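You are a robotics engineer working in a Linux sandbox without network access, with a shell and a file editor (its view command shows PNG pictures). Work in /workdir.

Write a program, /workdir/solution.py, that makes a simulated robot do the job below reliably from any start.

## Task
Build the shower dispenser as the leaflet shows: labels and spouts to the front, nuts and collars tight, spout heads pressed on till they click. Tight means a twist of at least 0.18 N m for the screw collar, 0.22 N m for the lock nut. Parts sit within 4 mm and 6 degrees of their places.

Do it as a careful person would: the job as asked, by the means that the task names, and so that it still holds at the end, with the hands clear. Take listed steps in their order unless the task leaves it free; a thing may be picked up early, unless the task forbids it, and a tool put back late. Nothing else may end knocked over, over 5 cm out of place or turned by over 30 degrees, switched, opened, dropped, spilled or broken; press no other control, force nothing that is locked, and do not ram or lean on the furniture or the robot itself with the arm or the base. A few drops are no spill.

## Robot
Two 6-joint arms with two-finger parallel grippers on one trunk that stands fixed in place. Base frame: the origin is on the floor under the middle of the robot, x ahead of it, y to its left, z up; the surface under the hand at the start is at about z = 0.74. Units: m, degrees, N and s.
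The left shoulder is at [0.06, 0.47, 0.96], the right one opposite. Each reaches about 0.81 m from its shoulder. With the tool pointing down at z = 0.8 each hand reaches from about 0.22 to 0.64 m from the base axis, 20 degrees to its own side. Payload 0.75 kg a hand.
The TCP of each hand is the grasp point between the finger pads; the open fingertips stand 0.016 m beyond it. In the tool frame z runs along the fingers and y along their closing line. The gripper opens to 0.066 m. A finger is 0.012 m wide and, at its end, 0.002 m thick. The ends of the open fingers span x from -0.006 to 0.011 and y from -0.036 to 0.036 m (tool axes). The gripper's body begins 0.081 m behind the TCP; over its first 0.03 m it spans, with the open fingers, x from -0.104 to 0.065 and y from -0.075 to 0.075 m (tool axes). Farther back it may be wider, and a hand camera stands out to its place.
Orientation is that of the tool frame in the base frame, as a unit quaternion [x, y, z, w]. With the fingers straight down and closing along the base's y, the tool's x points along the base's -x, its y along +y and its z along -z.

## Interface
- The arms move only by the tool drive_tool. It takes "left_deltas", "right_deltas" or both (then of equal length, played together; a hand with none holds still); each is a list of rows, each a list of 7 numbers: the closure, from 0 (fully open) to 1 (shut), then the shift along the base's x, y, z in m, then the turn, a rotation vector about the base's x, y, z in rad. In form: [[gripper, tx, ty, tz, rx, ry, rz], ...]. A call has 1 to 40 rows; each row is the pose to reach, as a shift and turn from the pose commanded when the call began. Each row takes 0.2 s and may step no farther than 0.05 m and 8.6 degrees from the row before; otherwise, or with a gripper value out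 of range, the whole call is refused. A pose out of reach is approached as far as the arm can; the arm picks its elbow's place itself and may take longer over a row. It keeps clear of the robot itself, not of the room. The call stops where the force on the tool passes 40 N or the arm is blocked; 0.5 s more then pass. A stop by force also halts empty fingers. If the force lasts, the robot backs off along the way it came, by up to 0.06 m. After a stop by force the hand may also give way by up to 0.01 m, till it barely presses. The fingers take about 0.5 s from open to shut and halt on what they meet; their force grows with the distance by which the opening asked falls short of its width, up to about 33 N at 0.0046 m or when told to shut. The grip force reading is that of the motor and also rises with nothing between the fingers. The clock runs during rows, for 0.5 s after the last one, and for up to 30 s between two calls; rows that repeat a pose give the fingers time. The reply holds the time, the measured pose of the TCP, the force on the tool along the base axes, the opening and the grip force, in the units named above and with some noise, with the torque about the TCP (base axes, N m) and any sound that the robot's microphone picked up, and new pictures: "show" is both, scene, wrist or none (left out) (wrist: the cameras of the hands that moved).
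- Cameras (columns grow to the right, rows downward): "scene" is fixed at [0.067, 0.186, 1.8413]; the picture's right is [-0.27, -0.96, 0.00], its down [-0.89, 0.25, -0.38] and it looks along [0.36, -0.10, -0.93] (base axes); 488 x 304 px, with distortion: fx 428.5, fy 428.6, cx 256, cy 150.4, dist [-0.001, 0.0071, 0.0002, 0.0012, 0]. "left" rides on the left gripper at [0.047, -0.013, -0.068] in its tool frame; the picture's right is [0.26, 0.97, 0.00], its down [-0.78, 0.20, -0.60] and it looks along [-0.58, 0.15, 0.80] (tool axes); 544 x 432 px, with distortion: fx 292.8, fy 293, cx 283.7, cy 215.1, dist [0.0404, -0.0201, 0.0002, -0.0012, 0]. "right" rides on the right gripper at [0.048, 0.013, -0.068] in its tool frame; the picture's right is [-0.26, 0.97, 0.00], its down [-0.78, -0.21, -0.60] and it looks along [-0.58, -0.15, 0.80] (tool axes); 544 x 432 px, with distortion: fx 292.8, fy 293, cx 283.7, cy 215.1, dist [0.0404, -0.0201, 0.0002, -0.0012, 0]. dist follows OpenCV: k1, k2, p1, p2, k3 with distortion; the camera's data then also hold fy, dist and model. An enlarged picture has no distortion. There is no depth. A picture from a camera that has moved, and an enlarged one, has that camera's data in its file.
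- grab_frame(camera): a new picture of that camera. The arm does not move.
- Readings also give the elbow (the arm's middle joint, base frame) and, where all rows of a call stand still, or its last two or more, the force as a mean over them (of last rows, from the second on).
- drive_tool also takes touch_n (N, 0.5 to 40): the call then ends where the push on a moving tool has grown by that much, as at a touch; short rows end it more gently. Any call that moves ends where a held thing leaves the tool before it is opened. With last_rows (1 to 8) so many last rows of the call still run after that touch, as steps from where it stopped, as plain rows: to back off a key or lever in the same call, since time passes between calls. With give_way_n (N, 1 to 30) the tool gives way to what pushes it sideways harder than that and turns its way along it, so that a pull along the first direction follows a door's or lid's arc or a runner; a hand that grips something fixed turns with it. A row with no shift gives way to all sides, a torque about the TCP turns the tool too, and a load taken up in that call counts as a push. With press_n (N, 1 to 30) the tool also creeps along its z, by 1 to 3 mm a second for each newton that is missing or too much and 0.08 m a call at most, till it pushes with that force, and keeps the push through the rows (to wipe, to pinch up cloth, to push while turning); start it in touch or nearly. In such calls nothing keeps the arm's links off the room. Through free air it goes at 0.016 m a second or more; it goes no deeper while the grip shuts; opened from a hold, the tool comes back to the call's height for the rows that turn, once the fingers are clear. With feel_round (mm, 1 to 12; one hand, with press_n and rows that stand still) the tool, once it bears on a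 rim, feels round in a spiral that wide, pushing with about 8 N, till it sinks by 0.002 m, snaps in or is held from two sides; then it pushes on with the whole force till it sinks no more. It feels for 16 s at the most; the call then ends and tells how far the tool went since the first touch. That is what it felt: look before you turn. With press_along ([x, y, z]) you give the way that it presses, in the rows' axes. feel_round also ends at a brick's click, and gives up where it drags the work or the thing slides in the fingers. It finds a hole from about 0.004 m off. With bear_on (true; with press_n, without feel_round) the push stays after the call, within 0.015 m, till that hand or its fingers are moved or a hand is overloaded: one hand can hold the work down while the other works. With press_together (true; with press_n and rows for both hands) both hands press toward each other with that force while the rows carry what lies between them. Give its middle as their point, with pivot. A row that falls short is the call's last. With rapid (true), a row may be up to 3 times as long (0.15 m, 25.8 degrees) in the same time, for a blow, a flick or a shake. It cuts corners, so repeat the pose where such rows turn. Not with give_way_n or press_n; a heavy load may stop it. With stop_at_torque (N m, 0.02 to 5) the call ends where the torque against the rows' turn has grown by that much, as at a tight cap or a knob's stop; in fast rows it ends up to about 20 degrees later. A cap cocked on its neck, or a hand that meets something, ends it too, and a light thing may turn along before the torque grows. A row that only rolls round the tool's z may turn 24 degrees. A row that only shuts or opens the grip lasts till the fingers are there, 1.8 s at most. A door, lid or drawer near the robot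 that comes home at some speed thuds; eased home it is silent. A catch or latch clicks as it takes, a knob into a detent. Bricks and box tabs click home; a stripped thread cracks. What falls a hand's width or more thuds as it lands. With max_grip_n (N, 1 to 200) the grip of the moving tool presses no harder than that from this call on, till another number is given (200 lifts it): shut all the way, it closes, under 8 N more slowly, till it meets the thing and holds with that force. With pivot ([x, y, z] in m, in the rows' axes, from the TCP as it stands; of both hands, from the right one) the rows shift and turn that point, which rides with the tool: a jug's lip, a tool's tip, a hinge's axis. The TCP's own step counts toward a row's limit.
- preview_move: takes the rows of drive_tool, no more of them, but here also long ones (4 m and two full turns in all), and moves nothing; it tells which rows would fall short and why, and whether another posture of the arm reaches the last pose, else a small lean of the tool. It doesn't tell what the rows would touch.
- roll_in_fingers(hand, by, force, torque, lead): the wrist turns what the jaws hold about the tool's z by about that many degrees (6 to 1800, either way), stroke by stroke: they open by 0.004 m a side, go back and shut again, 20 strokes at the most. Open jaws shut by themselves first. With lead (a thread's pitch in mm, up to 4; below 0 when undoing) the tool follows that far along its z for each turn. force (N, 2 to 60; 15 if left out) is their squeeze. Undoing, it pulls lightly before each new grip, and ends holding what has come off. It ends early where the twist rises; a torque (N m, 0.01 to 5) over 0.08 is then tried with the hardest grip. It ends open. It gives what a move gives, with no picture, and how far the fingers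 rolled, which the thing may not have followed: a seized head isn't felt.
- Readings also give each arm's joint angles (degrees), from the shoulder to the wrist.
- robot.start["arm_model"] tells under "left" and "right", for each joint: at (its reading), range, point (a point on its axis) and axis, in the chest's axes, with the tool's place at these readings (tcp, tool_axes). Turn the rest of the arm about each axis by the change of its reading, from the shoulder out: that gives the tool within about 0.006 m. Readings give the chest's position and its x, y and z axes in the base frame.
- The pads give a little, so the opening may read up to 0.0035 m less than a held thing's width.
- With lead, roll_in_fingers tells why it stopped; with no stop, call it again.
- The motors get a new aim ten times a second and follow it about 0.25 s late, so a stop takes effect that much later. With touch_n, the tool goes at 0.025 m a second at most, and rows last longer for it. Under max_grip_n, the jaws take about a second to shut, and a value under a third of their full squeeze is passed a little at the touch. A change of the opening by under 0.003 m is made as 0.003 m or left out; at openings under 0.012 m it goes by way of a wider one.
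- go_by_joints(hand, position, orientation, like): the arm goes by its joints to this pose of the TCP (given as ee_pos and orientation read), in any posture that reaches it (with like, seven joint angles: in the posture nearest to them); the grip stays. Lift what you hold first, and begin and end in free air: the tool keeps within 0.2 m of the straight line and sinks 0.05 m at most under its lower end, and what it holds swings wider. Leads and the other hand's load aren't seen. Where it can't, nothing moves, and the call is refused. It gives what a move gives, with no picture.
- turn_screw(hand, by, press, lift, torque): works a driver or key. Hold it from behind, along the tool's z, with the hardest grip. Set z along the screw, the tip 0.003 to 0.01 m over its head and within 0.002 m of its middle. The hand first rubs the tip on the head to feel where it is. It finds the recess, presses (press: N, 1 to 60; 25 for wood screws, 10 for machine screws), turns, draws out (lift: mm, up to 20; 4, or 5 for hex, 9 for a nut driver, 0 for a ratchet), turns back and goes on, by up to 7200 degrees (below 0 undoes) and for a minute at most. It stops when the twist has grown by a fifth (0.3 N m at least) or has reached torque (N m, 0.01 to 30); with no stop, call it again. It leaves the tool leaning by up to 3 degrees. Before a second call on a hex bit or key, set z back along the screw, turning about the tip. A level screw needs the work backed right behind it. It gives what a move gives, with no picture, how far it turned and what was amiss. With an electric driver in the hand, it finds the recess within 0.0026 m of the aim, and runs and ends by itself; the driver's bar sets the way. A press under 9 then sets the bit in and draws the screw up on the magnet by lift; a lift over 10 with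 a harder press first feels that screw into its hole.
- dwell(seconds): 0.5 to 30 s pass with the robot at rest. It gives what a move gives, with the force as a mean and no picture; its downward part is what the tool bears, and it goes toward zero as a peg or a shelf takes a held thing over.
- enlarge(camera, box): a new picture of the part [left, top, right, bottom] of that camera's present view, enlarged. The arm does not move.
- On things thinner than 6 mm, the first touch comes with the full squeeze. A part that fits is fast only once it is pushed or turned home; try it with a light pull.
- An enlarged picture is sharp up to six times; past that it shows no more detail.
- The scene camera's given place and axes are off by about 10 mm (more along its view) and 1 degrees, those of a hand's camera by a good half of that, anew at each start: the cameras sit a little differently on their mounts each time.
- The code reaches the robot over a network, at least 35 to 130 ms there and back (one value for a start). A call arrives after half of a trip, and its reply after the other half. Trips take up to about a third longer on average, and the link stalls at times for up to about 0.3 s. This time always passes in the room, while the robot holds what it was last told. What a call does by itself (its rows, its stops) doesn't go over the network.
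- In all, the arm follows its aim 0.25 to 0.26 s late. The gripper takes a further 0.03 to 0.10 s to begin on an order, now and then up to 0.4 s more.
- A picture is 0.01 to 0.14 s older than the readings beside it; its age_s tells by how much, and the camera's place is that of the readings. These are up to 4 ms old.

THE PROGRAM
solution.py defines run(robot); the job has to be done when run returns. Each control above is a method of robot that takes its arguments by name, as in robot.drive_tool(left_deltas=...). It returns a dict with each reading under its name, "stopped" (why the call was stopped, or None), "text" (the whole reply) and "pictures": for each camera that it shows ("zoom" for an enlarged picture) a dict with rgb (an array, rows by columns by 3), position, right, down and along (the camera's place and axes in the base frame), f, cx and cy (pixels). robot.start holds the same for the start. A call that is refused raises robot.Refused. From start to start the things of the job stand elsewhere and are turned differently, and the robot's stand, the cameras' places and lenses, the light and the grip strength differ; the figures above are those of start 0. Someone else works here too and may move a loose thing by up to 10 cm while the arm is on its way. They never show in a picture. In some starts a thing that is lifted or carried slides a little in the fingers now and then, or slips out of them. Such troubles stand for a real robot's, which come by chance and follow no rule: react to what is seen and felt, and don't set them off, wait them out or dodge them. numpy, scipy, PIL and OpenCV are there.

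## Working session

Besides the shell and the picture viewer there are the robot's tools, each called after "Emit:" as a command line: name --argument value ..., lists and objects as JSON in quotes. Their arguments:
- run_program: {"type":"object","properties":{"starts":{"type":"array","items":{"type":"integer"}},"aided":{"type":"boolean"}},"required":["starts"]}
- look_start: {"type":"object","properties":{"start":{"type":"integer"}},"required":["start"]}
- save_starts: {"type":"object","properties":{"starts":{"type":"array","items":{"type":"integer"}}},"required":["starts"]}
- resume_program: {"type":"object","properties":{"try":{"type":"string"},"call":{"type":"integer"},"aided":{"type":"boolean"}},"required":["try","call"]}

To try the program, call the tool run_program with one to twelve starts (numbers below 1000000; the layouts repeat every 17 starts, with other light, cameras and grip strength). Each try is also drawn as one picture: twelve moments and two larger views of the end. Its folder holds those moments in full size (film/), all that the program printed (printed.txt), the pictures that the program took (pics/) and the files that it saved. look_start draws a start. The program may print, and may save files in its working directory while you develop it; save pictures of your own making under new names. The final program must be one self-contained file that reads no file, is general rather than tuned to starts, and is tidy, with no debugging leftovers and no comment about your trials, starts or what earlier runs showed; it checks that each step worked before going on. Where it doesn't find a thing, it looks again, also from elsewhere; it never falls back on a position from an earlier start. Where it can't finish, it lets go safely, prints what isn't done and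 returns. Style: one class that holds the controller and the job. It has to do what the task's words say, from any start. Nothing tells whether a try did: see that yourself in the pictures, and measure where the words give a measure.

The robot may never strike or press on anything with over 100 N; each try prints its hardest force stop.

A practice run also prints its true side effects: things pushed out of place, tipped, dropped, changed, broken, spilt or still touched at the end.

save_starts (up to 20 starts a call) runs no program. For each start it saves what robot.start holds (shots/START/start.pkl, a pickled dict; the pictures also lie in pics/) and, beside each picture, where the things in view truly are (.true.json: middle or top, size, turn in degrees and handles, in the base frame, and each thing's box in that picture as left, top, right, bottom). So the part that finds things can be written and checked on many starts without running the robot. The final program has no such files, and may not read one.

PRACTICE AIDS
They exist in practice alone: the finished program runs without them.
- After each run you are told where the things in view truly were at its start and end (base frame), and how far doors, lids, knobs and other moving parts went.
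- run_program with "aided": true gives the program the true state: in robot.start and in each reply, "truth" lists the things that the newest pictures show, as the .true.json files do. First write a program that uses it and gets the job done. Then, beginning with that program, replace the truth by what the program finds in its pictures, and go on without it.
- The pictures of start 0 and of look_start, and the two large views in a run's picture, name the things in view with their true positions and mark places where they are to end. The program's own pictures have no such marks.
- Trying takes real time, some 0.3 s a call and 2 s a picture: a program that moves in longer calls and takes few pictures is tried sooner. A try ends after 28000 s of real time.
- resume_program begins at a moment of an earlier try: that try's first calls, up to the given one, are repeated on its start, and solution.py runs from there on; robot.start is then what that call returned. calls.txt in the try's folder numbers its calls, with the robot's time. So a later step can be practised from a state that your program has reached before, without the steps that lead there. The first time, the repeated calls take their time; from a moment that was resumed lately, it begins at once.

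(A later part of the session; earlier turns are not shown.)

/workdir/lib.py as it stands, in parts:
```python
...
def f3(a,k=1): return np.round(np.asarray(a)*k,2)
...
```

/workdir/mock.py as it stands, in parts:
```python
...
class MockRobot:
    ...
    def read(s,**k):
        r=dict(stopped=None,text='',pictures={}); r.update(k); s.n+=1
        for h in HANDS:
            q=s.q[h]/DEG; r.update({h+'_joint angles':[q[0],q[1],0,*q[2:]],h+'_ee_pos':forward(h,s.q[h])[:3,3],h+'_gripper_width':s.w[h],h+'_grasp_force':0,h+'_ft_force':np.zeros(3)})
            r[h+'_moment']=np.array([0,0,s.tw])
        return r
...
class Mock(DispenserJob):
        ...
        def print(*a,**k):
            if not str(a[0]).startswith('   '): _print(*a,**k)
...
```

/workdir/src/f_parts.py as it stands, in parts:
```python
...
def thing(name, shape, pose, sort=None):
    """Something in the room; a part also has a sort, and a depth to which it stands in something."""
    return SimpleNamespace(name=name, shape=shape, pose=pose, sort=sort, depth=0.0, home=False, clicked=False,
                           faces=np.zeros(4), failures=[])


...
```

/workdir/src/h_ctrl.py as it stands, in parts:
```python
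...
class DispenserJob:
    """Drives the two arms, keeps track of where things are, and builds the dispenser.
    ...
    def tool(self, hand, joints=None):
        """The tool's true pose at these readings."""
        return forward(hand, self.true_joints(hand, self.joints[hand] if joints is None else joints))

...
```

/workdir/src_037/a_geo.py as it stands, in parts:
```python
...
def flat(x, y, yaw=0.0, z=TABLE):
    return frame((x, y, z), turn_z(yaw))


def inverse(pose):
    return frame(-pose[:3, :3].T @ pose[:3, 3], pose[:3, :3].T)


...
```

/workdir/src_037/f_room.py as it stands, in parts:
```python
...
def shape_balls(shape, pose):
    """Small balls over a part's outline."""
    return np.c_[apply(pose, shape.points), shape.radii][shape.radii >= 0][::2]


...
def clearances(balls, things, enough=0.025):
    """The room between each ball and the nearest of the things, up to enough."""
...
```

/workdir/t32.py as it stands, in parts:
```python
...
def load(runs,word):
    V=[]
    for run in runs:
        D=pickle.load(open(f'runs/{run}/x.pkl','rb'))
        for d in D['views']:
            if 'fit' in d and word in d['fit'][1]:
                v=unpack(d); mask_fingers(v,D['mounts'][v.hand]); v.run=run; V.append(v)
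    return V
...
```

View /workdir/v/a.png

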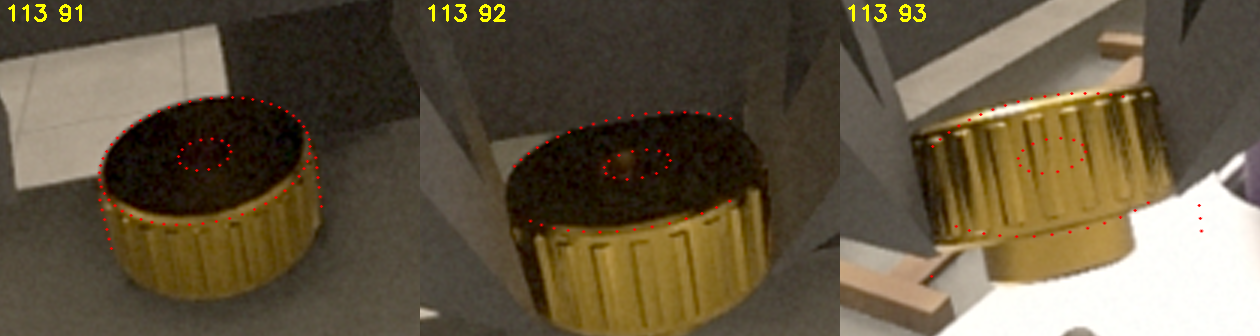

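```bash
cd /workdir && cat src/c_view.py src/b_shape.py; cat t58.py t59.py
```

```text
# ---------------------------------------------------------------- pictures and edge fitting

GRAIN = 0.35 * MM


def make_view(picture, hand, joints, opening):
    """One picture of a hand camera, with the readings taken beside it."""
    rgb = picture["rgb"]
    return SimpleNamespace(
        hand=hand, joints=joints, opening=opening, rgb=rgb, size=np.array(rgb.shape[1::-1]),
        focal=np.array([picture["f"], picture.get("fy", picture["f"])]),
        middle=np.array([picture["cx"], picture["cy"]]), lens=np.array(picture.get("dist", np.zeros(5)), float),
        free=np.ones(rgb.shape[:2], np.uint8), camera=None, blurred={})


def project(view, points):
    """Pixels of points given in the camera's frame."""
    xy = np.clip(points[..., :2] / np.maximum(points[..., 2:], 1e-4), -1.6, 1.6)
    k1, k2, p1, p2 = view.lens[:4]
    x, y = xy[..., 0], xy[..., 1]
    r2 = np.minimum(x * x + y * y, 1.8)
    scale = 1 + k1 * r2 + k2 * r2 * r2
    bent = np.stack([x * scale + 2 * p1 * x * y + p2 * (r2 + 2 * x * x),
                     y * scale + 2 * p2 * x * y + p1 * (r2 + 2 * y * y)], -1)
    return bent * view.focal + view.middle


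def pixels_of(view, points):
    return project(view, apply(inverse(view.camera), points))


def on_level(view, pixels, height):
    """Where the pixels' rays meet a level plane."""
    pixels, eye = np.asarray(pixels, float), view.camera[:3, 3]
    rays = np.concatenate([(pixels - view.middle) / view.focal, np.ones_like(pixels[..., :1])], -1)
    for _ in range(3):
        rays[..., :2] += (pixels - project(view, rays)) / view.focal
    rays = rays @ view.camera[:3, :3].T
    return eye + rays * ((height - eye[2]) / np.minimum(rays[..., 2:], -1e-3))


def shows(view, pixels, margin=3):
    inside = ((pixels >= margin) & (pixels < view.size - 1 - margin)).all(-1)
    at = np.clip(pixels, 0, view.size - 1).astype(int)
    return inside & (view.free[at[..., 1], at[..., 0]] > 0)


def colours(view, pixels, blur=0.7):
    if blur not in view.blurred:
        view.blurred[blur] = cv2.GaussianBlur(view.rgb.astype(np.float32), (0, 0), blur)
    rows = pixels.reshape(-1, pixels.shape[-2], 2).astype(np.float32)
    found = cv2.remap(view.blurred[blur], rows, None, cv2.INTER_LINEAR, borderMode=cv2.BORDER_REPLICATE)
    return found.reshape(*pixels.shape[:-1], 3)


def edge_peaks(view, pixels, ways, normals, reach):
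    """Where edges cross each normal within reach: offsets in pixels and strengths from 0 to 1."""
    step = 1.0 if reach > 10 else 0.5
    across = np.arange(-reach - 3, reach + 3.1, step)
    length = np.clip(np.linalg.norm(ways, axis=1), 2, 14)[:, None, None, None]
    along = np.linspace(-0.5, 0.5, 7)[None, :, None, None] * length * unit(ways)[:, None, None]
    centres = pixels[:, None] + across[None, :, None] * normals[:, None]
    band = colours(view, centres[:, None] + along).mean(1)
    span = round(1 / step)
    slope = np.zeros_like(band)
    slope[:, span:-span] = band[:, 2 * span:] - band[:, :-2 * span]
    grey = slope.mean(2)
    size = np.sqrt(grey ** 2 + 0.7 * (slope - grey[..., None]).var(2))
    level = cv2.blur(band.mean(2), (8 * span + 1, 1))
    contrast = size / (1.5 + 0.018 * level)
    left, here, right = size[:, :-2], size[:, 1:-1], size[:, 2:]
    peak = (here >= left) & (here > right) & shows(view, centres[:, 1:-1], 1)
    strength = np.where(peak, contrast[:, 1:-1] ** 2 / (1 + contrast[:, 1:-1] ** 2), 0)
    strength *= 0.7 + 0.3 * np.tanh(contrast[:, 1:-1] / 5)
    offset = across[1:-1] + step * np.clip(0.5 * (left - right) / (left - 2 * here + right - 1e-6), -0.5, 0.5)
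    best = np.argsort(-strength, 1)[:, :3 + reach // 5]
    return np.take_along_axis(offset, best, 1), np.take_along_axis(strength, best, 1)


def gather_edges(sights, values, covariance, least_reach):
    """Edge peaks beside every visible model edge, and how the edges move with the values.

    A sight is a view with a function that takes the values and gives the visible edge points and
    their directions in the model's frame, and one that gives the model's pose in the camera.
    """
    slopes, offsets, strengths = [], [], []
    tiny = 1e-5
    for view, edges, place in sights:
        points, ways = edges(values)
        pose = place(values)
        local = apply(pose, points)
        pixels = project(view, local)
        keep = shows(view, pixels) & (local[:, 2] > 0.015)
        if keep.sum() < 3:
            continue
        points, ways, pixels = points[keep], ways[keep], pixels[keep]
        grain = np.maximum(1, GRAIN * view.focal[0] / local[keep, 2:])
        runs = project(view, apply(pose, points + ways / 2)) - project(view, apply(pose, points - ways / 2))
        normals = unit(runs[:, ::-1] * (1, -1))
        slope = np.stack([((project(view, apply(place(values + tiny * way), points)) - pixels) * normals).sum(1)
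                          for way in np.eye(len(values))], 1) / (tiny * grain)
        spread = np.sqrt(np.einsum("ij,jk,ik->i", slope, covariance, slope))
        reach = int(np.clip(2.8 * np.percentile(spread, 90), least_reach, 70))
        offset, strength = edge_peaks(view, pixels, runs, normals * grain, reach)
        pad = ((0, 0), (0, 17 - offset.shape[1]))
        slopes.append(slope)
        offsets.append(np.pad(offset, pad))
        strengths.append(np.pad(strength, pad))
    if not slopes:
        return None
    offsets, strengths = np.concatenate(offsets), np.concatenate(strengths)
    used = max(1, int((strengths > 0).any(0).sum()))
    return np.concatenate(slopes), offsets[:, :used].astype(np.float32), strengths[:, :used].astype(np.float32)


def settle(slopes, offsets, strengths, steps, pull, prior, width):
    """Move each guess to the edge peaks within about width pixels; gives the guesses and their scores."""
    for _ in range(3):
        miss = offsets[None] - (steps @ slopes.T).astype(np.float32)[..., None]
        vote = strengths[None] / (1 + (miss / width) ** 2) ** 2
        best = vote.argmax(2)[..., None]
        vote, miss = np.take_along_axis(vote, best, 2)[..., 0], np.take_along_axis(miss, best, 2)[..., 0]
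        weight = vote / (2 * width ** 2)
        information = (slopes.T[None] * weight[:, None]) @ slopes
        push = (weight * miss) @ slopes - (steps - pull) @ prior
        steps = steps + np.linalg.solve(information + prior, push[..., None])[..., 0]
    scores = vote.sum(1) - 0.5 * np.einsum("ij,jk,ik->i", steps - pull, prior, steps - pull)
    return steps, scores, information, vote


def fit_edges(sights, covariance, guesses=60):
    """The values, zero beforehand with this covariance, that lay the model's edges on the pictures'."""
    covariance = np.asarray(covariance, float)
    if covariance.ndim == 1:
        covariance = np.diag(covariance ** 2)
    prior, size = np.linalg.inv(covariance), len(covariance)
    values = np.zeros(size)
    found = gather_edges(sights, values, covariance, 5)
    if found is None:
        return SimpleNamespace(values=values, information=prior * 0, share=0.0, count=0)
    few = [part[::max(1, len(part) // 250)] for part in found]
    spread = np.sqrt(np.einsum("ij,jk,ik->i", few[0], covariance, few[0])).mean()
    steps = np.random.default_rng(0).multivariate_normal(values, 1.3 * covariance, guesses)
    steps[0] = 0
    width = np.clip(spread / 3, 1.5, 6)
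    for share in (1, 0.6, 0.35):
        steps, scores, _, _ = settle(*few, steps, values, prior, max(1.5, share * width))
        steps = steps[np.argsort(-scores)[:max(1, len(steps) // 3)]]
    values = steps[0]
    for width in (2.0, 1.0):
        found = gather_edges(sights, values, covariance * 0, 6)
        if found is None:
            return SimpleNamespace(values=values, information=prior * 0, share=0.0, count=0)
        step, _, information, vote = settle(*found, np.zeros((1, size)), -values, prior, width)
        values = values + step[0]
    return SimpleNamespace(values=values, information=information[0], share=float(vote.mean()), count=vote.shape[1])
# ---------------------------------------------------------------- shapes
# A shape is a list of pieces in millimetres: edges that a body shows and solids that hide edges.

def line(start, end, radius=0.0, outward=(0, 0, 0)):
    """An edge; with a radius, the outlines of a cylinder, or of the quarter of it that faces outward."""
    return [("line", start, end, radius, outward)]


def rect(x0, x1, y0, y1, z, corner=0.0):
    return (sum((line((x, y0 + corner, z), (x, y1 - corner, z)) for x in (x0, x1)), [])
            + sum((line((x0 + corner, y, z), (x1 - corner, y, z)) for y in (y0, y1)), []))


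def ring(radius, z, x=0.0, y=0.0):
    return [("ring", x, y, radius, z)]


def flank(radius, z0, z1, x=0.0, y=0.0):
    """The two outlines of an upright cylinder; where they lie depends on the eye."""
    return line((x, y, z0), (x, y, z1), radius)


def box(x0, x1, y0, y1, z0, z1):
    return [("box", min(x0, x1), min(y0, y1), z0, max(x0, x1), max(y0, y1), z1)]


def rod(radius, z0, z1, x=0.0, y=0.0):
    return [("rod", x, y, radius, z0, z1)]


def drum(radius, z0, z1, x=0.0, y=0.0):
    return ring(radius, z0, x, y) + ring(radius, z1, x, y) + flank(radius, z0, z1, x, y) + rod(radius, z0, z1, x, y)


def rounded(x0, x1, y0, y1, z0, z1, radius):
    """A block with rounded edges."""
    outer, pieces = np.array([[x0, y0, z0], [x1, y1, z1]], float), []
    inner = outer + [[radius], [-radius]]
    for axis in np.eye(3, dtype=bool):
        pieces += box(*np.where(axis, outer, inner).T.ravel())
        for corner in itertools.product(*inner.T):
            if corner @ axis == inner[0] @ axis:
                pieces += line(corner, np.where(axis, inner[1], corner), radius, np.sign(corner - inner.mean(0)) * ~axis)
    return pieces + [rod(radius, *inner[:, 2], *corner)[0] for corner in itertools.product(*inner.T[:2])]


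def steps_along(length, spacing):
    count = max(2, round(length / spacing))
    return (np.arange(count) + 0.5) / count


def sample_shape(pieces, spacing):
    """Points along the shape's edges with their directions, and its solids, in metres."""
    edges = [np.zeros((0, 10))]
    for form, *sizes in pieces:
        if form == "line":
            start, end, radius, outward = sizes
            run = np.subtract(end, start)
            edges += [np.r_[start + step * run, unit(run), side, outward][None]
                      for side in {radius, -radius} for step in steps_along(norm(run), spacing)]
        elif form == "ring":
            x, y, radius, z = sizes
            angle = 2 * np.pi * steps_along(max(2 * np.pi * radius, 8 * spacing), spacing)
            c, s = np.cos(angle), np.sin(angle)
            edges.append(np.c_[x + radius * c, y + radius * s, z + 0 * c, -s, c, np.zeros((len(c), 5))])
    points, ways, radii, outwards = np.split(np.concatenate(edges), (3, 6, 7), 1)
    boxes, rods = ([piece[1:] for piece in pieces if piece[0] == form] for form in ("box", "rod"))
    hulls = [list(itertools.product(*zip(sizes[:3], sizes[3:]))) for sizes in boxes]
    hulls += [[(x + radius * np.cos(angle), y + radius * np.sin(angle), z) for angle in np.arange(12) * 30 * DEG
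               for z in (z0, z1)] for x, y, radius, z0, z1 in rods]
    corners = np.concatenate([points] + hulls) * MM
    return SimpleNamespace(points=points * MM, ways=ways * spacing * MM, radii=radii[:, 0] * MM, outwards=outwards,
                           boxes=np.reshape(boxes, (-1, 2, 3)) * MM, rods=np.reshape(rods, (-1, 5)) * MM,
                           hulls=[np.array(hull) * MM for hull in hulls], low=corners.min(0), high=corners.max(0))


def shape_edges(shape, eye):
    """All edge points and directions for an eye at this place in the shape's frame."""
    radii, aside = shape.radii[:, None], np.cross(unit(shape.ways), eye - shape.points)
    cosine = abs(radii) / np.maximum(np.linalg.norm(aside, axis=1, keepdims=True), abs(radii) + 1e-9)
    toward = np.cross(unit(aside), unit(shape.ways))
    return shape.points + abs(radii) * cosine * toward + radii * np.sqrt(1 - cosine ** 2) * unit(aside), shape.ways


def hidden_by(shape, points, eye, grow=-0.3 * MM):
    """Which points the shape's solids hide from the eye."""
    rays = eye - points
    rays[np.abs(rays) < 1e-9] = 1e-9
    hidden = np.zeros(len(points), bool)
    for low, high in shape.boxes:
        a, b = (low - grow - points) / rays, (high + grow - points) / rays
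        enter, leave = np.minimum(a, b).max(1), np.maximum(a, b).min(1)
        hidden |= (enter < leave) & (leave > 0) & (enter < 1)
    square = (rays[:, :2] ** 2).sum(1)
    for x, y, radius, z0, z1 in shape.rods:
        off = points[:, :2] - (x, y)
        nearest = -(off * rays[:, :2]).sum(1) / square
        half = nearest ** 2 - ((off ** 2).sum(1) - (radius + grow) ** 2) / square
        root = np.sqrt(np.maximum(half, 0))
        a, b = (z0 - grow - points[:, 2]) / rays[:, 2], (z1 + grow - points[:, 2]) / rays[:, 2]
        enter = np.maximum(nearest - root, np.minimum(a, b))
        leave = np.minimum(nearest + root, np.maximum(a, b))
        hidden |= (half > 0) & (enter < leave) & (leave > 0) & (enter < 1)
    return hidden


def visible_edges(shape, pose, eye, others=()):
    """The edges of a shape at this pose that neither it nor the other (shape, pose) pairs hide."""
    own_eye = apply(inverse(pose), eye)
    points, ways = shape_edges(shape, own_eye)
    keep = ((points - shape.points) * shape.outwards >= 0).all(1) & ~hidden_by(shape, points, own_eye)
    for other, other_pose in others:
        back = inverse(other_pose)
        keep &= ~hidden_by(other, apply(back @ pose, points), apply(back, eye), grow=1.0 * MM)
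    return points[keep], ways[keep]
src=open('/workdir/t54.py').read(); exec(src[:src.index("\nif __name__=='__main__':\n    V=")])
def truth_at(D,call,name,c):
    for n,k,kw,r in D['rec']:
        if n==call and 'truth' in r:
            T=[t for t in r['truth'] if t['name']==name]
            if T: return min(T,key=lambda t:norm(t['centre']-c))
def cen(name,P): S=K[name].shape; return apply(P,(S.low+S.high)/2)
def held(run,test=lambda f:True):
    D=data(run); j=DispenserJob.__new__(DispenserJob); j.things=[]; share=.6; hold=None
    for m in D['views']:
        F=m.get('fits',[])
        if not F or not test(F[0]): continue
        n,name,P0,_,about,spread=F[0]
        if about is None: share=.6; hold=None; continue
        v=getview(run,m); part=thing(name,K[name].shape,P0,K[name])
        spot=inverse(P0)@about
        if hold is not None: part.pose=v.camera@hold
        load=SimpleNamespace(part=part,spot=spot,share=share,way=SimpleNamespace(is_round=spread[5]>.5*DEG))
        t0=time.time(); f=j.fit_load(v,load); dt=time.time()-t0
        if f.share>.3: share=f.share; hold=inverse(v.camera)@f.pose
        t=truth_at(D,m['call'],name,cen(name,f.pose)); v.fit=F[0]
        yield v,name,f,t,dt,six(gap(about,f.pose@spot))
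if __name__=='__main__':
    L=[]
    for run,lo,hi in eval(sys.argv[1]):
        for v,name,f,t,dt,g in held('037_start%d'%run,lambda f:lo<=f[0]<=hi):
            print(run,v.fit[0],name,'%.2f %.1fs'%(f.share,dt),g,'tilt %.1f'%(tilt_of(f.pose)/DEG),t and (f3(t['centre']-cen(name,f.pose),1e3).round(1),t.get('tilt',0)))
            L.append(tile(v,[f.pose],1,200,160))
    sheet(L[:20],'v/a.png',5,.78)
src=open('/workdir/t58.py').read(); exec(src[:src.index("\nif __name__=='__main__':\n    L=")])
R=[];L=[]
for run in eval(sys.argv[1]):
    rows=[]
    for v,name,f,t,dt,g in held('037_start%d'%run):
        if t is None: continue
        e=(t['centre']-cen(name,f.pose))*1e3
        if norm(e)>25: continue
        rows.append((run,v.fit[0],name,f.share,dt,g,tilt_of(f.pose)/DEG,t.get('tilt',0),e,wrap(t['yaw']+90-yaw_of(f.pose)/DEG,K[name].period) if K[name].period>90 else 0,tile(v,[f.pose],1,200,160)))
    _D.clear(); med=np.median([r[8] for r in rows],0)
    for r in rows:
        bad=abs(r[6]-r[7])>2.5 or abs(r[8]-med)[2]>3.5 or norm((r[8]-med)[:2])>5 or 2.5<abs(r[9])<60
        R.append((r[2].split()[-1],r[3],r[4],bad))
        if bad: print(r[0],r[1],r[2],'%.2f %.1fs'%r[3:5],r[5],'tilt %.1f/%d'%r[6:8],(r[8]-med).round(1),'yaw %.1f'%r[9]); L.append(r[10])
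for k in sorted({r[0] for r in R}):
    A=np.array([r[1:] for r in R if r[0]==k],float); print(k,len(A),'share',np.percentile(A[:,0],[5,50]).round(2),'multi',(A[:,1]>.12).mean().round(2),'bad',A[:,2].sum())
sheet(L[:20],'v/a.png',5,.78)
```

```bash
cd /workdir && python - <<'E'
import glob,re
import numpy as np
for d in sorted(glob.glob('runs/03[0-9]_*')+glob.glob('runs/04*')):
    try: txt=open(d+'/log.txt').read()
    except: continue
    for b in txt.split('== MARK')[1:]:
        L=[l for l in b.splitlines() if ' held share' in l or l.startswith('  TAP') or 'Starting' in l]
        pre=[]
        for l in L:
            if 'TAP' in l or 'Starting' in l: break
            pre.append(l)
        for i,l in enumerate(pre):
            m=re.search(r'fit#(\d+) (.*) held share ([\d.]+).*?\[(.*?)\]',l); v=np.array(m[4].split(),float); t=re.search(r'yaw -?\d+ tilt (\d+)',l)
            if float(m[3])<0.42 or (t and int(t[1])>=4) or abs(v).max()>3.5: print(d[5:],b.split()[0],i,re.sub(' +',' ',l)[:150])
E
```

```text
030_start18 s05 0  fit#35 body wash flask held share 0.25 n180 [ 1.17 0.61 -0.43 -0.45 2.15 -0.49]
030_start24 s05 2  fit#35 body wash flask held share 0.37 n81 [-0.41 -0.21 0.44 0.78 -0.12 0.03]
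030_start24 s05 3  fit#36 body wash flask held share 0.40 n81 [ 0.11 0.03 0.11 0.46 0.47 -0.41]
032_start100 c03 3  fit#30 body wash sign held share 0.41 n67 [ 1.77 0.06 0.06 -0. 0.47 0.06]
032_start100 c04 1  fit#35 conditioner sign held share 0.32 n80 [ 3.02 0.1 3.73 -0.03 0.74 0.02]
032_start100 c05 1  fit#42 shampoo sign held share 0.41 n107 [ 1.42 -0.16 -1.48 -0.09 0.66 -0.01]
032_start100 c08 4  fit#66 conditioner flask held share 0.39 n109 [ 0.52 -0.58 1.54 -0.29 0.35 -0.27]
032_start100 c10 6  fit#85 locking yoke held share 0.30 n152 [-0.35 -0.26 -0.63 -0.03 -0.28 -0.79]
032_start100 c10 7  fit#86 locking yoke held share 0.71 n152 [-0.18 0.07 1.11 -0.08 -6. 0.32]
032_start100 c12 0  fit#97 lock nut held share 0.26 n50 [ 0.21 0.31 0.26 -0.01 0.03 0. ]
032_start100 c15 0  fit#105 lock nut held share 0.29 n46 [-0.42 0. -0.59 -0. 0.08 0. ]
032_start101 c02 0  fit#19 body wash sign held share 0.16 n46 [ 0.91 0.38 0.05 0.02 -0.15 -0.25]
032_start101 c02 1  fit#20 body wash sign held share 0.41 n43 [ 2.59 0.08 3.09 -0.02 0.24 -0.04]
032_start101 c02 2  fit#21 body wash sign held share 0.40 n44 [-0.26 0.22 0.38 0.01 0.03 -0.09]
032_start101 c02 4  fit#23 body wash sign held share 0.33 n47 [-0.2 0.26 0.27 0.03 -0.14 -0.12]
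032_start101 c02 6  fit#25 body wash sign held share 0.41 n47 [-0.13 -0. 0.01 -0.08 0.21 0.09]
032_start102 c05 2  fit#47 shampoo sign held share 0.36 n81 [ 0.06 0.27 -0.07 0.19 -0.18 -0.1 ]
032_start102 c05 3  fit#48 shampoo sign held share 0.47 n78 [-0.41 0.12 3.64 -0.04 -0.1 -0.09]
032_start102 c05 4  fit#49 shampoo sign held share 0.28 n78 [ 0.44 0.01 -0.09 0.1 -0.15 0.05]
032_start102 c05 6  fit#51 shampoo sign held share 0.36 n71 [-0.27 -0.24 0.01 -0.16 -0.07 0.04]
032_start102 c05 7  fit#52 shampoo sign held share 0.39 n61 [-0.47 -0.21 -5. 0.01 -1.39 0.07]
032_start105 c03 3  fit#29 body wash sign held share 0.68 n94 [ 7.74 -0.04 -2.51 -0.03 -8.46 0.44]
032_start105 c06 1  fit#50 shampoo sign held share 0.84 n78 [ 0.66 -0. -0.33 0.01 -5.44 -0.27]
032_start105 c06 4  fit#53 shampoo sign held share 0.33 n64 [-0.29 -0. -0.27 -0. -0.07 0.09]
032_start105 c06 5  fit#54 shampoo sign held share 0.89 n73 [-0.72 0. 5.66 -0. -4.97 0.15]
032_start105 c06 7  fit#56 shampoo sign held share 0.75 n74 [ 0.68 -0.04 -2.35 -0. 3.77 -0.46]
032_start105 c07 0  fit#60 body wash flask held share 0.33 n86 [ 0.24 0.33 -0.12 0.15 -0.24 0.57]
032_start105 c07 1  fit#61 body wash flask held share 0.44 n87 [ 2.16 0.19 0.21 -0.01 2.63 3.61]
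032_start105 c08 4  fit#71 body wash flask held share 0.38 n138 [0.13 0.16 0.64 0.32 0.71 0.59]
032_start105 c09 0  fit#76 conditioner flask held share 0.20 n92 [ 0.65 0.25 0.88 0.1 -0.2 -0.37]
032_start105 c09 1  fit#77 conditioner flask held share 0.38 n97 [ 6.49 0.22 -0.93 0.04 -3.12 0.13]
032_start105 c09 2  fit#78 conditioner flask held share 0.39 n98 [-0.14 -0.03 -0.08 -0.08 0.05 0.08]
032_start105 c09 3  fit#79 conditioner flask held share 0.43 n100 [-0.89 -0.05 0.56 -0.1 2.89 5.3 ]
032_start105 c09 4  fit#80 conditioner flask held share 0.37 n97 [ 0.59 0.06 0.47 0.03 -0.41 0.09]
032_start105 c09 6  fit#82 conditioner flask held share 0.35 n99 [-0.11 -0.25 0.78 -0.13 0.77 0.31]
032_start105 c12 0  fit#102 shampoo flask held share 0.39 n106 [ 0.5 0.51 0.47 0.26 -0.27 0.65]
032_start105 c12 4  fit#106 shampoo flask held share 0.28 n107 [-0.05 0.21 1.12 0.13 1.02 0.29]
032_start105 c12 5  fit#107 shampoo flask held share 0.47 n90 [-1.16 -0.08 0.49 -0.17 2.65 -5.47]
032_start105 c12 6  fit#108 shampoo flask held share 0.38 n88 [ 1.03 -0.17 1.35 0.01 0.1 -0.26]
032_start105 c12 7  fit#109 shampoo flask held share 0.53 n86 [ 0.5 -0.16 3.43 -0.01 0.96 -5.03]
032_start105 c19 0  fit#157 pump insert held share 0.31 n154 [-0.35 -0.39 0.12 -0.02 0.27 0. ]
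032_start105 c19 1  fit#158 pump insert held share 0.39 n157 [-2.82 -0.4 1.9 0.08 -1.25 0.11]
032_start105 c19 2  fit#159 pump insert held share 0.35 n157 [ 0.2 -0.28 -0.14 -0.01 -0.09 -0. ]
032_start105 c19 3  fit#160 pump insert held share 0.36 n157 [ 0.44 -0.34 -0.26 -0.02 -0.25 -0.01]
032_start105 c22 4  fit#182 screw collar held share 0.29 n118 [-0.17 -0.05 -0.47 -0.02 0.29 0. ]
032_start105 c22 5  fit#183 screw collar held share 0.48 n120 [-0.78 -0.11 0.68 0.07 7.45 -1.19]
032_start105 c22 6  fit#184 screw collar held share 0.30 n121 [ 0.4 0.11 0.8 -0.05 0.57 0. ]
032_start105 c22 7  fit#185 screw collar held share 0.57 n126 [ 0.85 -0.04 -0.18 0.19 5.19 -2.23]
032_start106 c02 1  fit#20 body wash sign held share 0.61 n85 [ 1.07 -0.45 -4.15 -0.08 0.13 0.14]
032_start106 c04 0  fit#33 shampoo sign held share 0.39 n83 [ 0.42 -0.5 -0.29 -0.07 -0.09 0.23]
032_start106 c04 1  fit#34 shampoo sign held share 0.62 n84 [ 0.63 -0.43 -4.5 -0.12 0.2 0.19]
032_start107 c01 1  fit#13 drip grid held share 0.47 n112 [ 3.03 -0.05 -6.4 -0.08 -3.15 0.21]
032_start107 c05 1  fit#45 body wash flask held share 0.57 n92 [ 2.14 -0.37 -0.32 -0.1 3.66 1.45]
032_start107 c05 4  fit#48 body wash flask held share 0.30 n88 [-1.26 -0.43 0.39 -0.1 1.26 -0.67]
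032_start107 c05 5  fit#49 body wash flask held share 0.43 n90 [-1.62 -0.02 2.49 -0.03 6.06 -0.98]
032_start107 c06 4  fit#60 body wash flask held share 0.25 n89 [-0.81 -0.32 -0.58 -0.18 0.74 -0.39]
032_start107 c06 5  fit#61 body wash flask held share 0.51 n86 [-1.74 -0.12 0.76 -0.09 7.34 0.22]
032_start107 c08 1  fit#76 conditioner flask held share 0.41 n69 [ 0.43 -0.28 0.16 -0.02 -0.22 0.02]
032_start107 c11 0  fit#97 lock nut held share 0.15 n54 [-0.33 0.04 -0.32 -0. 0.03 0. ]
032_start107 c11 1  fit#98 lock nut held share 0.18 n55 [ 0.58 0.06 -2.31 0. 0.18 -0. ]
032_start107 c13 0  fit#111 lock nut held share 0.38 n50 [ 0.17 0.29 -0.07 -0. 0.06 -0. ]
032_start107 c20 0  fit#162 spout head held share 0.33 n106 [-0.05 0.74 -1.06 -0.02 0.83 1.17]
032_start107 c20 1  fit#163 spout head held share 0.45 n115 [-2.49 0.52 -6.49 -0.02 -3.19 1.67]
032_start107 c20 3  fit#165 spout head held share 0.52 n114 [ 1.88 0.39 3.96 -0. -3.16 1.3 ]
032_start107 c22 0  fit#178 spout head held share 0.22 n118 [-2.06 -0.06 -1.22 -0.02 0.57 0.04]
032_start107 c22 1  fit#179 spout head held share 0.39 n116 [-3.26 0.26 -0.24 0.02 0.09 -1.57]
032_start107 c22 2  fit#180 spout head held share 0.35 n116 [-0.12 0.05 0.03 -0. 0.07 -0.07]
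032_start107 c22 3  fit#181 spout head held share 0.40 n118 [ 0.48 -0.04 -0.25 0.01 2.4 1.07]
037_start108 c02 2  fit#21 body wash sign held share 0.39 n75 [ 0.37 -0.07 0. 0.01 -0.04 0.04] true-est [ 1.8 -0.2 -0.9] yaw 0 tilt 0
037_start108 c02 3  fit#22 body wash sign held share 0.40 n75 [ 0.46 -0.03 -0.34 0.02 0.01 0.02] true-est [ 1.9 -0.3 -0.6] yaw 0 tilt 0
037_start108 c12 0  fit#90 pump insert held share 0.36 n172 [ 1.21 0.16 -0.65 -0.01 0.14 0. ] true-est [0.2 2.3 3.2] yaw 4 tilt 0
037_start108 c12 2  fit#92 pump insert held share 0.40 n167 [ 0.36 -0.02 -0.23 0.03 -0.19 0. ] true-est [ 0.6 -0.1 0.1] yaw 4 tilt 0
037_start108 c12 3  fit#93 pump insert held share 0.40 n167 [ 0.67 -0.06 -0.26 0.04 -0.47 0.04] true-est [ 0.4 -0.6 0.1] yaw 4 tilt 0
037_start109 c06 2  fit#49 body wash flask held share 0.36 n82 [ 0.06 0.19 -0.93 -0.12 0.68 0.05] true-est [-3.3 -4. -2.5] yaw 0 tilt 1
037_start109 c06 3  fit#50 body wash flask held share 0.71 n80 [ 0.45 0.29 -3.98 -0.14 0.21 0.03] true-est [-2.8 -3.9 0.6] yaw 0 tilt 1
037_start109 c08 3  fit#64 shampoo flask held share 0.64 n100 [ 0.14 -0.25 -7.2 0.16 0.39 -0.06] true-est [-1.2 -3.5 0. ] yaw 0 tilt 1
037_start109 c13 0  fit#97 pump insert held share 0.34 n154 [ 0.1 0.05 0.52 -0.1 0.19 0. ] true-est [-6.4 -1. 2. ] yaw -4 tilt 1
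037_start109 c15 1  fit#112 pump insert held share 0.41 n217 [ 1.38 -0.04 -0.58 -0.07 -2.09 -0.35] true-est [-8.6 -4.9 3.4] yaw -6 tilt 1
037_start109 c15 2  fit#113 pump insert held share 0.41 n220 [ 0.21 0.06 -0.41 0.32 0.05 0.01] true-est [-3.1 -3.3 1. ] yaw 7 tilt 0
037_start109 c20 0  fit#146 spout head held share 0.41 n79 [ 0.32 -0.11 -0.38 0.01 -0.18 -0.46] true-est [-6.6 -1.1 2.3] yaw 5 tilt 2
037_start109 c20 1  fit#147 spout head held share 0.54 n88 [ 0.19 -0.11 -0.91 0.01 0.75 4.56] true-est [-5.2 -1.3 3. ] yaw 0 tilt 2
037_start110 c00 3  fit#7 drip pan held share 0.84 n79 [ 0.02 0.3 -6.41 0.02 0.22 -0.04] true-est [ 0.4 4.1 -0.1] yaw 0 tilt 1
037_start110 c06 3  fit#56 body wash flask held share 0.54 n164 [ 0.14 0.3 -4.09 0.19 -0.05 -0.17] true-est [-1. 4.1 0.4] yaw 0 tilt 1
037_start110 c22 0  fit#161 spout head held share 0.32 n70 [ 1. 0.21 1.22 0.02 -0.34 0.03] true-est [ 9.9 11. 0.6] yaw -42 tilt 15
037_start110 c22 1  fit#162 spout head held share 0.37 n74 [2.25 0.08 1.07 0.01 1.44 0.46] true-est [ 9.9 10. 1. ] yaw -42 tilt 15
037_start110 c22 2  fit#163 spout head held share 0.29 n72 [ 0.53 0.1 0.37 0.03 -0.08 -0.02] true-est [10. 10.2 0.3] yaw -43 tilt 16
037_start110 c22 3  fit#164 spout head held share 0.37 n73 [ 1.66 0.06 -0.48 0.02 1.9 -0.36] true-est [10.2 9.2 1.4] yaw -42 tilt 16
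037_start111 c12 0  fit#96 pump insert held share 0.39 n171 [ 0.15 0.04 0.64 0.01 0.37 -0. ] true-est [2.7 6.3 0.1] yaw -4 tilt 0
037_start111 c12 1  fit#97 pump insert held share 0.39 n169 [ 0.31 0.02 0.66 0.01 0.83 -0.02] true-est [2.9 6.5 0.1] yaw -4 tilt 0
037_start111 c20 0  fit#152 spout head held share 0.39 n121 [-0.6 0.12 -0.54 -0.02 0.12 -0.47] true-est [ 1. -152.8 -8.1] yaw 107 tilt 0
037_start111 c20 1  fit#153 spout head held share 0.50 n120 [-2.2 0.14 0.42 0.01 -4.2 -2.7 ] true-est [ 0.5 -153.9 -8. ] yaw 109 tilt 0
037_start111 c22 0  fit#166 spout head held share 0.39 n118 [-0.38 0.44 0.16 0.01 0.84 -0.1 ] true-est [-5.1 6. 3.1] yaw 0 tilt 2
037_start112 c01 0  fit#12 drip grid held share 0.16 n415 [ 0.04 -0.01 0.11 -0.03 -0.25 0.06] true-est [-0.1 -1.3 -0.8] yaw 0 tilt 0
037_start112 c01 1  fit#13 drip grid held share 0.16 n428 [-0.17 0.01 0.33 0.01 -0.75 0.05] true-est [ 0.1 -1.3 -1. ] yaw 0 tilt 0
037_start112 c15 1  fit#109 pump insert held share 0.51 n221 [ 0.93 0.02 -0.07 0. 4.92 -0.03] true-est [ 8.1 2.8 -0.8] yaw -3 tilt 0
037_start113 c08 3  fit#64 shampoo flask held share 0.69 n152 [-0.1 -0.07 -3.99 0.02 -0.04 -0.02] true-est [-9. -3.8 1.1] yaw 0 tilt 0
037_start114 c04 2  fit#35 shampoo sign held share 0.39 n78 [ 0.15 0.03 0.17 -0.12 -0.07 -0.02] true-est [-2.9 -5.6 0.2] yaw 0 tilt 1
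037_start114 c05 0  fit#40 body wash flask held share 0.32 n100 [0.17 0.15 0.04 0.17 0.47 0.08] true-est [ 3. -8.8 1.8] yaw -1 tilt 0
037_start114 c12 1  fit#91 pump insert held share 0.40 n160 [-0.63 -0.08 0.08 0.03 2.21 -0.14] true-est [-5.4 -5.3 1.1] yaw -3 tilt 0
037_start114 c12 3  fit#93 pump insert held share 0.38 n150 [-0.62 -0.16 -0.29 -0.04 0.64 0.07] true-est [-2.6 -5.9 1.1] yaw -6 tilt 0
037_start114 c14 2  fit#106 pump insert held share 0.36 n197 [ 0.05 -0.09 0.29 0.07 0.25 -0. ] true-est [-3.8 -5.1 -1.8] yaw -3 tilt 0
037_start114 c14 3  fit#107 pump insert held share 0.39 n197 [-1.52 0.12 -1.14 0.21 1.09 -0.31] true-est [-1.9 -3.7 -0.4] yaw -3 tilt 0
037_start114 c21 2  fit#155 spout head held share 0.31 n119 [ 0.14 0.15 0.33 0.03 -0.14 0.37] true-est [-2.2 -8.2 0.9] yaw 4 tilt 0
037_start114 c21 3  fit#156 spout head held share 0.61 n117 [ 0.04 0.14 0.44 0.07 -0.26 5.61] true-est [-2.2 -6.8 0.9] yaw 0 tilt 0
037_start114 c22 0  fit#160 spout head held share 0.33 n79 [-0.2 -0.2 0.49 0. 0.13 0.06] true-est [ 5.4 128.9 -10.7] yaw 79 tilt 0
037_start114 c22 1  fit#161 spout head held share 0.62 n97 [-0.31 -0.21 0.45 -0.01 3.08 7.23] true-est [ 7.1 129.7 -10. ] yaw 71 tilt 0
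037_start114 c22 2  fit#162 spout head held share 0.19 n104 [ 1.62 0.24 -0.47 0.01 0.17 0.45] true-est [ -1.6 67.9 -20.7] yaw -1 tilt 1
037_start114 c22 3  fit#163 spout head held share 0.50 n78 [ 2.28 -0.3 0.54 -0.03 3.43 -9.77] true-est [ -1.2 64.7 -21. ] yaw 9 tilt 1
037_start114 c23 0  fit#167 spout head held share 0.40 n113 [-0.32 -0.23 0.11 -0.04 0.47 0.04] true-est [-6.3 -4.7 1.2] yaw 0 tilt 0
037_start114 c23 3  fit#170 spout head held share 0.47 n115 [-3.91 0.09 1.68 -0.07 -2.15 1.79] true-est [-1.9 -6. 0.1] yaw 0 tilt 1
037_start115 c05 2  fit#42 body wash flask held share 0.23 n68 [ 0.54 0.2 -0.1 -0.07 0.14 0.04] true-est [ 2.7 -0.9 -14. ] yaw 0 tilt 1
037_start115 c05 3  fit#43 body wash flask held share 0.33 n67 [-4.74 -0.04 1.33 0.02 0.03 -0.15] true-est [ 2.4 4.4 -15.5] yaw 0 tilt 1
037_start115 c06 2  fit#60 body wash flask held share 0.28 n111 [ 0.06 -0.1 -1.14 -0.19 -0.24 0.11] true-est [ 2. -1.3 -10.2] yaw -1 tilt 2
037_start115 c06 3  fit#61 body wash flask held share 0.28 n106 [-0.1 -0.02 -9.79 -0.24 1.13 0.18] true-est [ 1.9 -2. -1.5] yaw -1 tilt 2
037_start116 c03 2  fit#28 body wash sign held share 0.40 n88 [ 0.12 0.16 -0.05 -0. 0.13 0.03] true-est [ 4.3 -3.2 0.8] yaw 0 tilt 0
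037_start116 c07 0  fit#54 body wash flask held share 0.38 n81 [-0.73 -0.07 0.38 -0.06 -0.07 0.03] true-est [ 4.1 -2.9 5.7] yaw 0 tilt 1
037_start116 c07 1  fit#55 body wash flask held share 0.62 n79 [-1.04 -0.09 5.49 0.01 0.43 0.03] true-est [ 4. -2.4 0.6] yaw 0 tilt 1
041_start113 c13 1  fit#93 lock nut held share 0.43 [-3.81 -0. -5.45 -0. -0.7 -0. ] tilt 0.6 
042_start111 c22 0  fit#173 spout head held share 0.59 [-1.87 0.38 -4.14 -0. -3.72 0.07] tilt 3.9 true-est [0.1 3. 4.6] yaw 0 tilt 0
042_start111 c22 1  fit#174 spout head held share 0.60 [-0.16 0.16 -0.14 0.01 -0.15 -0.35] tilt 0.3 true-est [-3.7 5.5 4. ] yaw 0 tilt 4
```

```bash
cd /workdir && cat > t66.py <<'E'
exec(open('/workdir/devjob.py').read())
D=pickle.load(open('runs/041_start113/x.pkl','rb')); j=DispenserJob.__new__(DispenserJob); j.__dict__.update(D)
m=[m for m in D['views'] if m.get('fits') and m['fits'][0][0]==92][0]; hold=inverse(j.tool('right',m['joints']))@m['fits'][0][3]
for mv in D['moves']:
    if 519<=mv['n']<=523:
        print(mv['n'],mv['F'],mv['stopped'])
        for q in mv['path'][:14]:
            P=j.tool('right',q)@hold; B=shape_balls(NUT.shape,P); print('  ',f3(P[:3,3]-[0,0,.74],1e3),'%.1f'%(clearances(B,[thing('p',PLATFORM,flat(0,0))]).min()*1e3))
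for n,k,kw,r in D['rec']:
    if 518<=n<=527: print(n,k,r.get('right_gripper_width'),r.get('right_grasp_force'),[(t['centre'],t.get('tilt')) for t in r.get('truth',[]) if 'nut' in t['name']])
print(j.base[:3,3])
E
python t66.py
```

```text
519 [5.4, 8.5, -4.7] None
   [192.66 -86.86   6.25] 8.1
   [192.66 -86.86  12.25] 5.6
   [192.66 -86.86  12.25] 5.6
522 [3.1, 1.2, 3.0] None
   [206.89 -84.1   35.98] 19.0
   [220.66 -82.38  60.1 ] 25.0
   [234.43 -80.66  84.22] 25.0
   [248.22 -78.94 108.36] 25.0
   [248.22 -78.94 108.36] 25.0
   [249.63 -81.79 117.98] 25.0
   [251.77 -84.58 127.62] 25.0
   [254.61 -87.4  137.26] 25.0
   [258.17 -90.28 146.9 ] 25.0
   [262.42 -93.29 156.54] 25.0
   [267.36 -96.5  166.18] 25.0
   [272.96 -99.95 175.82] 25.0
   [ 279.21 -103.7   185.46] 25.0
   [ 286.08 -107.81  195.1 ] 25.0
518 drive_tool 0.0243 25.0 []
519 drive_tool 0.0243 25.2 []
520 grab_frame None None []
521 drive_tool 0.0241 24.4 []
522 drive_tool 0.0241 24.9 []
523 grab_frame None None []
524 drive_tool 0.0241 25.0 []
525 drive_tool 0.0241 24.5 []
526 drive_tool 0.0241 25.3 []
527 drive_tool 0.0241 25.4 []
[0.44615376 0.03280078 0.74      ]
```

```bash
cd /workdir && grep -n -E "slipped|left the tool|thud" runs/0[2-4]*/log.txt runs/0[2-4]*/printed.txt 2>/dev/null | cut -c1-170; grep -c CARRY runs/03[0-7]*/log.txt | awk -F: '{s+=$2} END {print s}'; cat src/g_find.py
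```

```text
runs/032_start100/log.txt:387:Starting over: the lock nut slipped out.
runs/032_start100/log.txt:438:   HEARD thud
runs/032_start103/log.txt:91:   STOPPED stopped in row 2 (right hand): the held thing left the tool; the commanded pose is now the measured one
runs/041_start113/log.txt:31:   HEARD thud
320
# ---------------------------------------------------------------- finding things on the table

CELL = 2 * MM


def level_grid(middle, half, cell):
    """The places of a grid on the table: rows run along x, columns along y."""
    axes = [centre + np.arange(-round(size / cell), round(size / cell) + 1) * cell for centre, size in zip(middle, half)]
    return np.stack(np.meshgrid(*axes, indexing="ij"), -1)


def from_above(view, grid, height, blur=0.7):
    """The picture's colours laid on a level grid, and where the picture shows that grid."""
    pixels = pixels_of(view, np.concatenate([grid, np.full_like(grid[..., :1], height)], -1))
    return colours(view, pixels, blur), shows(view, pixels)


def rough_base(view):
    """The score and pose of the best match for the base's dark outline."""
    cell = 3 * MM
    grid = level_grid((0.48, 0), (0.33, 0.55), cell)
    picture, seen = from_above(view, grid, TABLE + 0.01)
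    if seen.sum() < 500:
        return 0.0, None
    grey = picture.mean(2)
    dark = np.clip((0.7 - grey / np.percentile(grey[seen], 65)) / 0.2, 0, 1)
    votes = np.where(seen, 2 * dark - 1, 0).astype(np.float32)
    around = level_grid((0, 0), (0.2, 0.2), cell) / MM
    matches = []
    for yaw in np.arange(-24, 25, 3) * DEG:
        x, y = np.moveaxis(around @ turn_z(yaw)[:2, :2], -1, 0)
        inside = (abs(x + 37) < 74) & (abs(y) < 151)
        beside = ~inside & (x > -127) & (x < 37) & (abs(y) < 170)
        scores = cv2.filter2D(votes, -1, inside / inside.sum() - 0.6 * beside / beside.sum(), borderType=0)
        matches.append((float(scores.max()), *grid.reshape(-1, 2)[scores.argmax()], yaw))
    score, x, y, yaw = max(matches)
    return score, flat(x, y, yaw)


def shadows(things, grid, height, eye):
    """Where on a level grid the things stand, or hide it from the eye."""
    mask = np.zeros(grid.shape[:2], np.uint8)
    for corners in (apply(one.pose, hull) for one in things for hull in one.shape.hulls):
        if corners[:, 2].max() > max(height - 8 * MM, TABLE + 1 * MM):
            stretch = (eye[2] - height) / (eye[2] - np.clip(corners[:, 2:], height, eye[2] - 0.02))
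            cells = (eye[:2] + (corners[:, :2] - eye[:2]) * stretch - grid[0, 0]) / CELL
            cv2.fillConvexPoly(mask, cv2.convexHull(np.round(cells[:, ::-1]).astype(np.int32)), 1)
    return mask > 0


def tints_of(view, rgb):
    return np.log((rgb + 6) / (view.white + 6))


def fuse_level(views, things, grid, height):
    """Edge directions (as doubled angles), tints and coverage at one height, from all views together."""
    total = np.zeros(grid.shape[:2], np.float32)
    edges, tints = total.astype(np.complex64), np.dstack([total] * 3)
    for view in views:
        eye = view.camera[:3, 3]
        weight = np.minimum(0.3 * (eye[2] - height) / ((eye[2] - height) ** 2 + ((grid - eye[:2]) ** 2).sum(2)), 1) ** 4
        rows, columns = (np.flatnonzero(weight.max(axis) > 0.03) for axis in (1, 0))
        if min(len(rows), len(columns)) < 3 or eye[2] < height + 0.03:
            continue
        part = np.s_[rows[0]:rows[-1] + 1, columns[0]:columns[-1] + 1]
        picture, seen = from_above(view, grid[part], height)
        weight = weight[part] * cv2.erode(np.uint8(seen & ~shadows(things, grid[part], height, eye)), None)
        picture = tints_of(view, picture)
        slope = ((cv2.Scharr(picture, -1, 0, 1) + 1j * cv2.Scharr(picture, -1, 1, 0)) ** 2).mean(2)
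        edges[part] += weight * slope / (abs(slope) + 0.64)
        tints[part] += weight[..., None] * picture
        total[part] += weight
    return edges / (total + 0.02), tints / (total[..., None] + 1e-6), total / (total + 0.02)


def likeness(tints, tint):
    """From 0 to 1; the brightness may differ more than the hue."""
    miss = tints - tint
    return np.exp(-miss.mean(-1) ** 2 / 0.18 - miss.var(-1) / 0.025)


def summed_at(field, points, gains):
    """For each place of a grid, the weighted sum of a field at these offsets from it."""
    cells = np.round(points[:, :2] / CELL).astype(int)
    pad, total = abs(cells).max(), np.zeros(field.shape, np.float32)
    padded = np.pad(field.astype(np.float32), pad)
    for (row, column), gain in zip(cells + pad, gains):
        total = cv2.scaleAdd(padded[row:row + total.shape[0], column:column + total.shape[1]], gain, total)
    return total


def likely_poses(views, things, grid, sort, stance, count):
    """The best scores and poses of a part in this stance, by its level edges and its tints."""
    points, ways = visible_edges(sort.shape, stance, UP)
    points, ways = apply(stance, points), ways @ stance[:3, :3].T
    level = np.flatnonzero(abs(unit(ways)[:, 2]) < 0.1)
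    level = level[::1 + len(level) // 130]
    points, angles = points[level], np.arctan2(ways[level, 1], ways[level, 0])
    layers, patches = [], []
    for step in set(np.round(points[:, 2] / (3 * MM))):
        own = np.round(points[:, 2] / (3 * MM)) == step
        edges = fuse_level(views, things, grid, TABLE + points[own, 2].mean())[0]
        layers += [(cv2.GaussianBlur(part, (0, 0), 0.6), own, wave) for part, wave in ((edges.real, np.cos), (edges.imag, np.sin))]
    for tint, spots in sort.patches:
        spots = apply(stance, spots)
        _, tints, cover = fuse_level(views, things, grid, TABLE + spots[:, 2].mean())
        shade = [min(0, np.median(np.r_[row[seen], 0])) for row, seen in zip(tints.mean(2), cover > 0.5)]
        shade = np.where(grid[:, 0, 0] < 0.26, shade, 0)[:, None, None]
        patches.append((np.maximum(likeness(tints, tint), likeness(tints - shade, tint)) * cover, spots))
    best, yaws = np.zeros(grid.shape[:2]), np.zeros(grid.shape[:2])
    for yaw in np.arange(-sort.period / 2 * DEG, sort.period / 2 * DEG, 2 * CELL / np.hypot(*points[:, :2].T).max()):
        score = sum(summed_at(field, points[own] @ turn_z(yaw).T, -wave(2 * (angles[own] + yaw)) / len(points))
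                    for field, own, wave in layers)
        for field, spots in patches:
            score *= summed_at(field, spots @ turn_z(yaw).T, np.full(len(spots), 1 / len(spots))) ** (0.5 / len(patches))
        yaws[score > best] = yaw
        best = np.maximum(best, score)
    found = []
    for _ in range(count):
        cell = np.unravel_index(best.argmax(), best.shape)
        found.append((best[cell], flat(*grid[cell], yaws[cell]) @ stance))
        best[np.linalg.norm(grid - grid[cell], axis=2) < 0.024] = 0
    return found


def best_views(views, things, part, count):
    """The views that show most of a part, and from nearest."""
    def worth(view):
        points, eye = apply(part.pose, part.shape.points[::3]), view.camera[:3, 3]
        seen = shows(view, pixels_of(view, points)) & ~hidden_among(things, points, eye)
        return seen.mean() / norm(points.mean(0) - eye) ** 2

    return sorted(views, key=worth, reverse=True)[:count]


def hidden_among(things, points, eye):
    backs = [(one.shape, inverse(one.pose)) for one in things]
    return np.any([hidden_by(shape, apply(back, points), apply(back, eye)) for shape, back in backs], 0)


def label_signs(view, things, flask):
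    """What a picture says for (above zero) or against each face of a flask being paler where the label goes."""
    eye, signs = view.camera[:3, 3], np.zeros(4)
    hue = flask.sort.patches[0][0] - flask.sort.patches[0][0].mean()
    spots = np.array([[(-24.5, y, z) for y in range(-12, 13, 4) for z in heights]
                      for heights in (range(59, 88, 7), range(30, 47, 4))]) * MM
    for face in range(4):
        pose = flask.pose @ frame(axes=turn_z(face * np.pi / 2))
        points = apply(pose, spots)
        slant, pixels = unit(points[0, 0] - eye) @ pose[:3, 0], pixels_of(view, points)
        clear = shows(view, pixels[0]) & ~hidden_among(things, points[0], eye)
        if slant > 0.2 and min(clear.sum(), shows(view, pixels[1]).sum()) > 8:
            strength = tints_of(view, colours(view, pixels)) @ hue / (hue @ hue)
            upper, lower = np.median(strength[0][clear]), np.percentile(strength[1][shows(view, pixels[1])], 65)
            weight = slant * clear.mean() * np.clip(2 * lower - 0.6, 0, 1)
            signs[face] = weight * np.clip((lower - upper - 0.35) / 0.2, -1, 1)
    return signs
```

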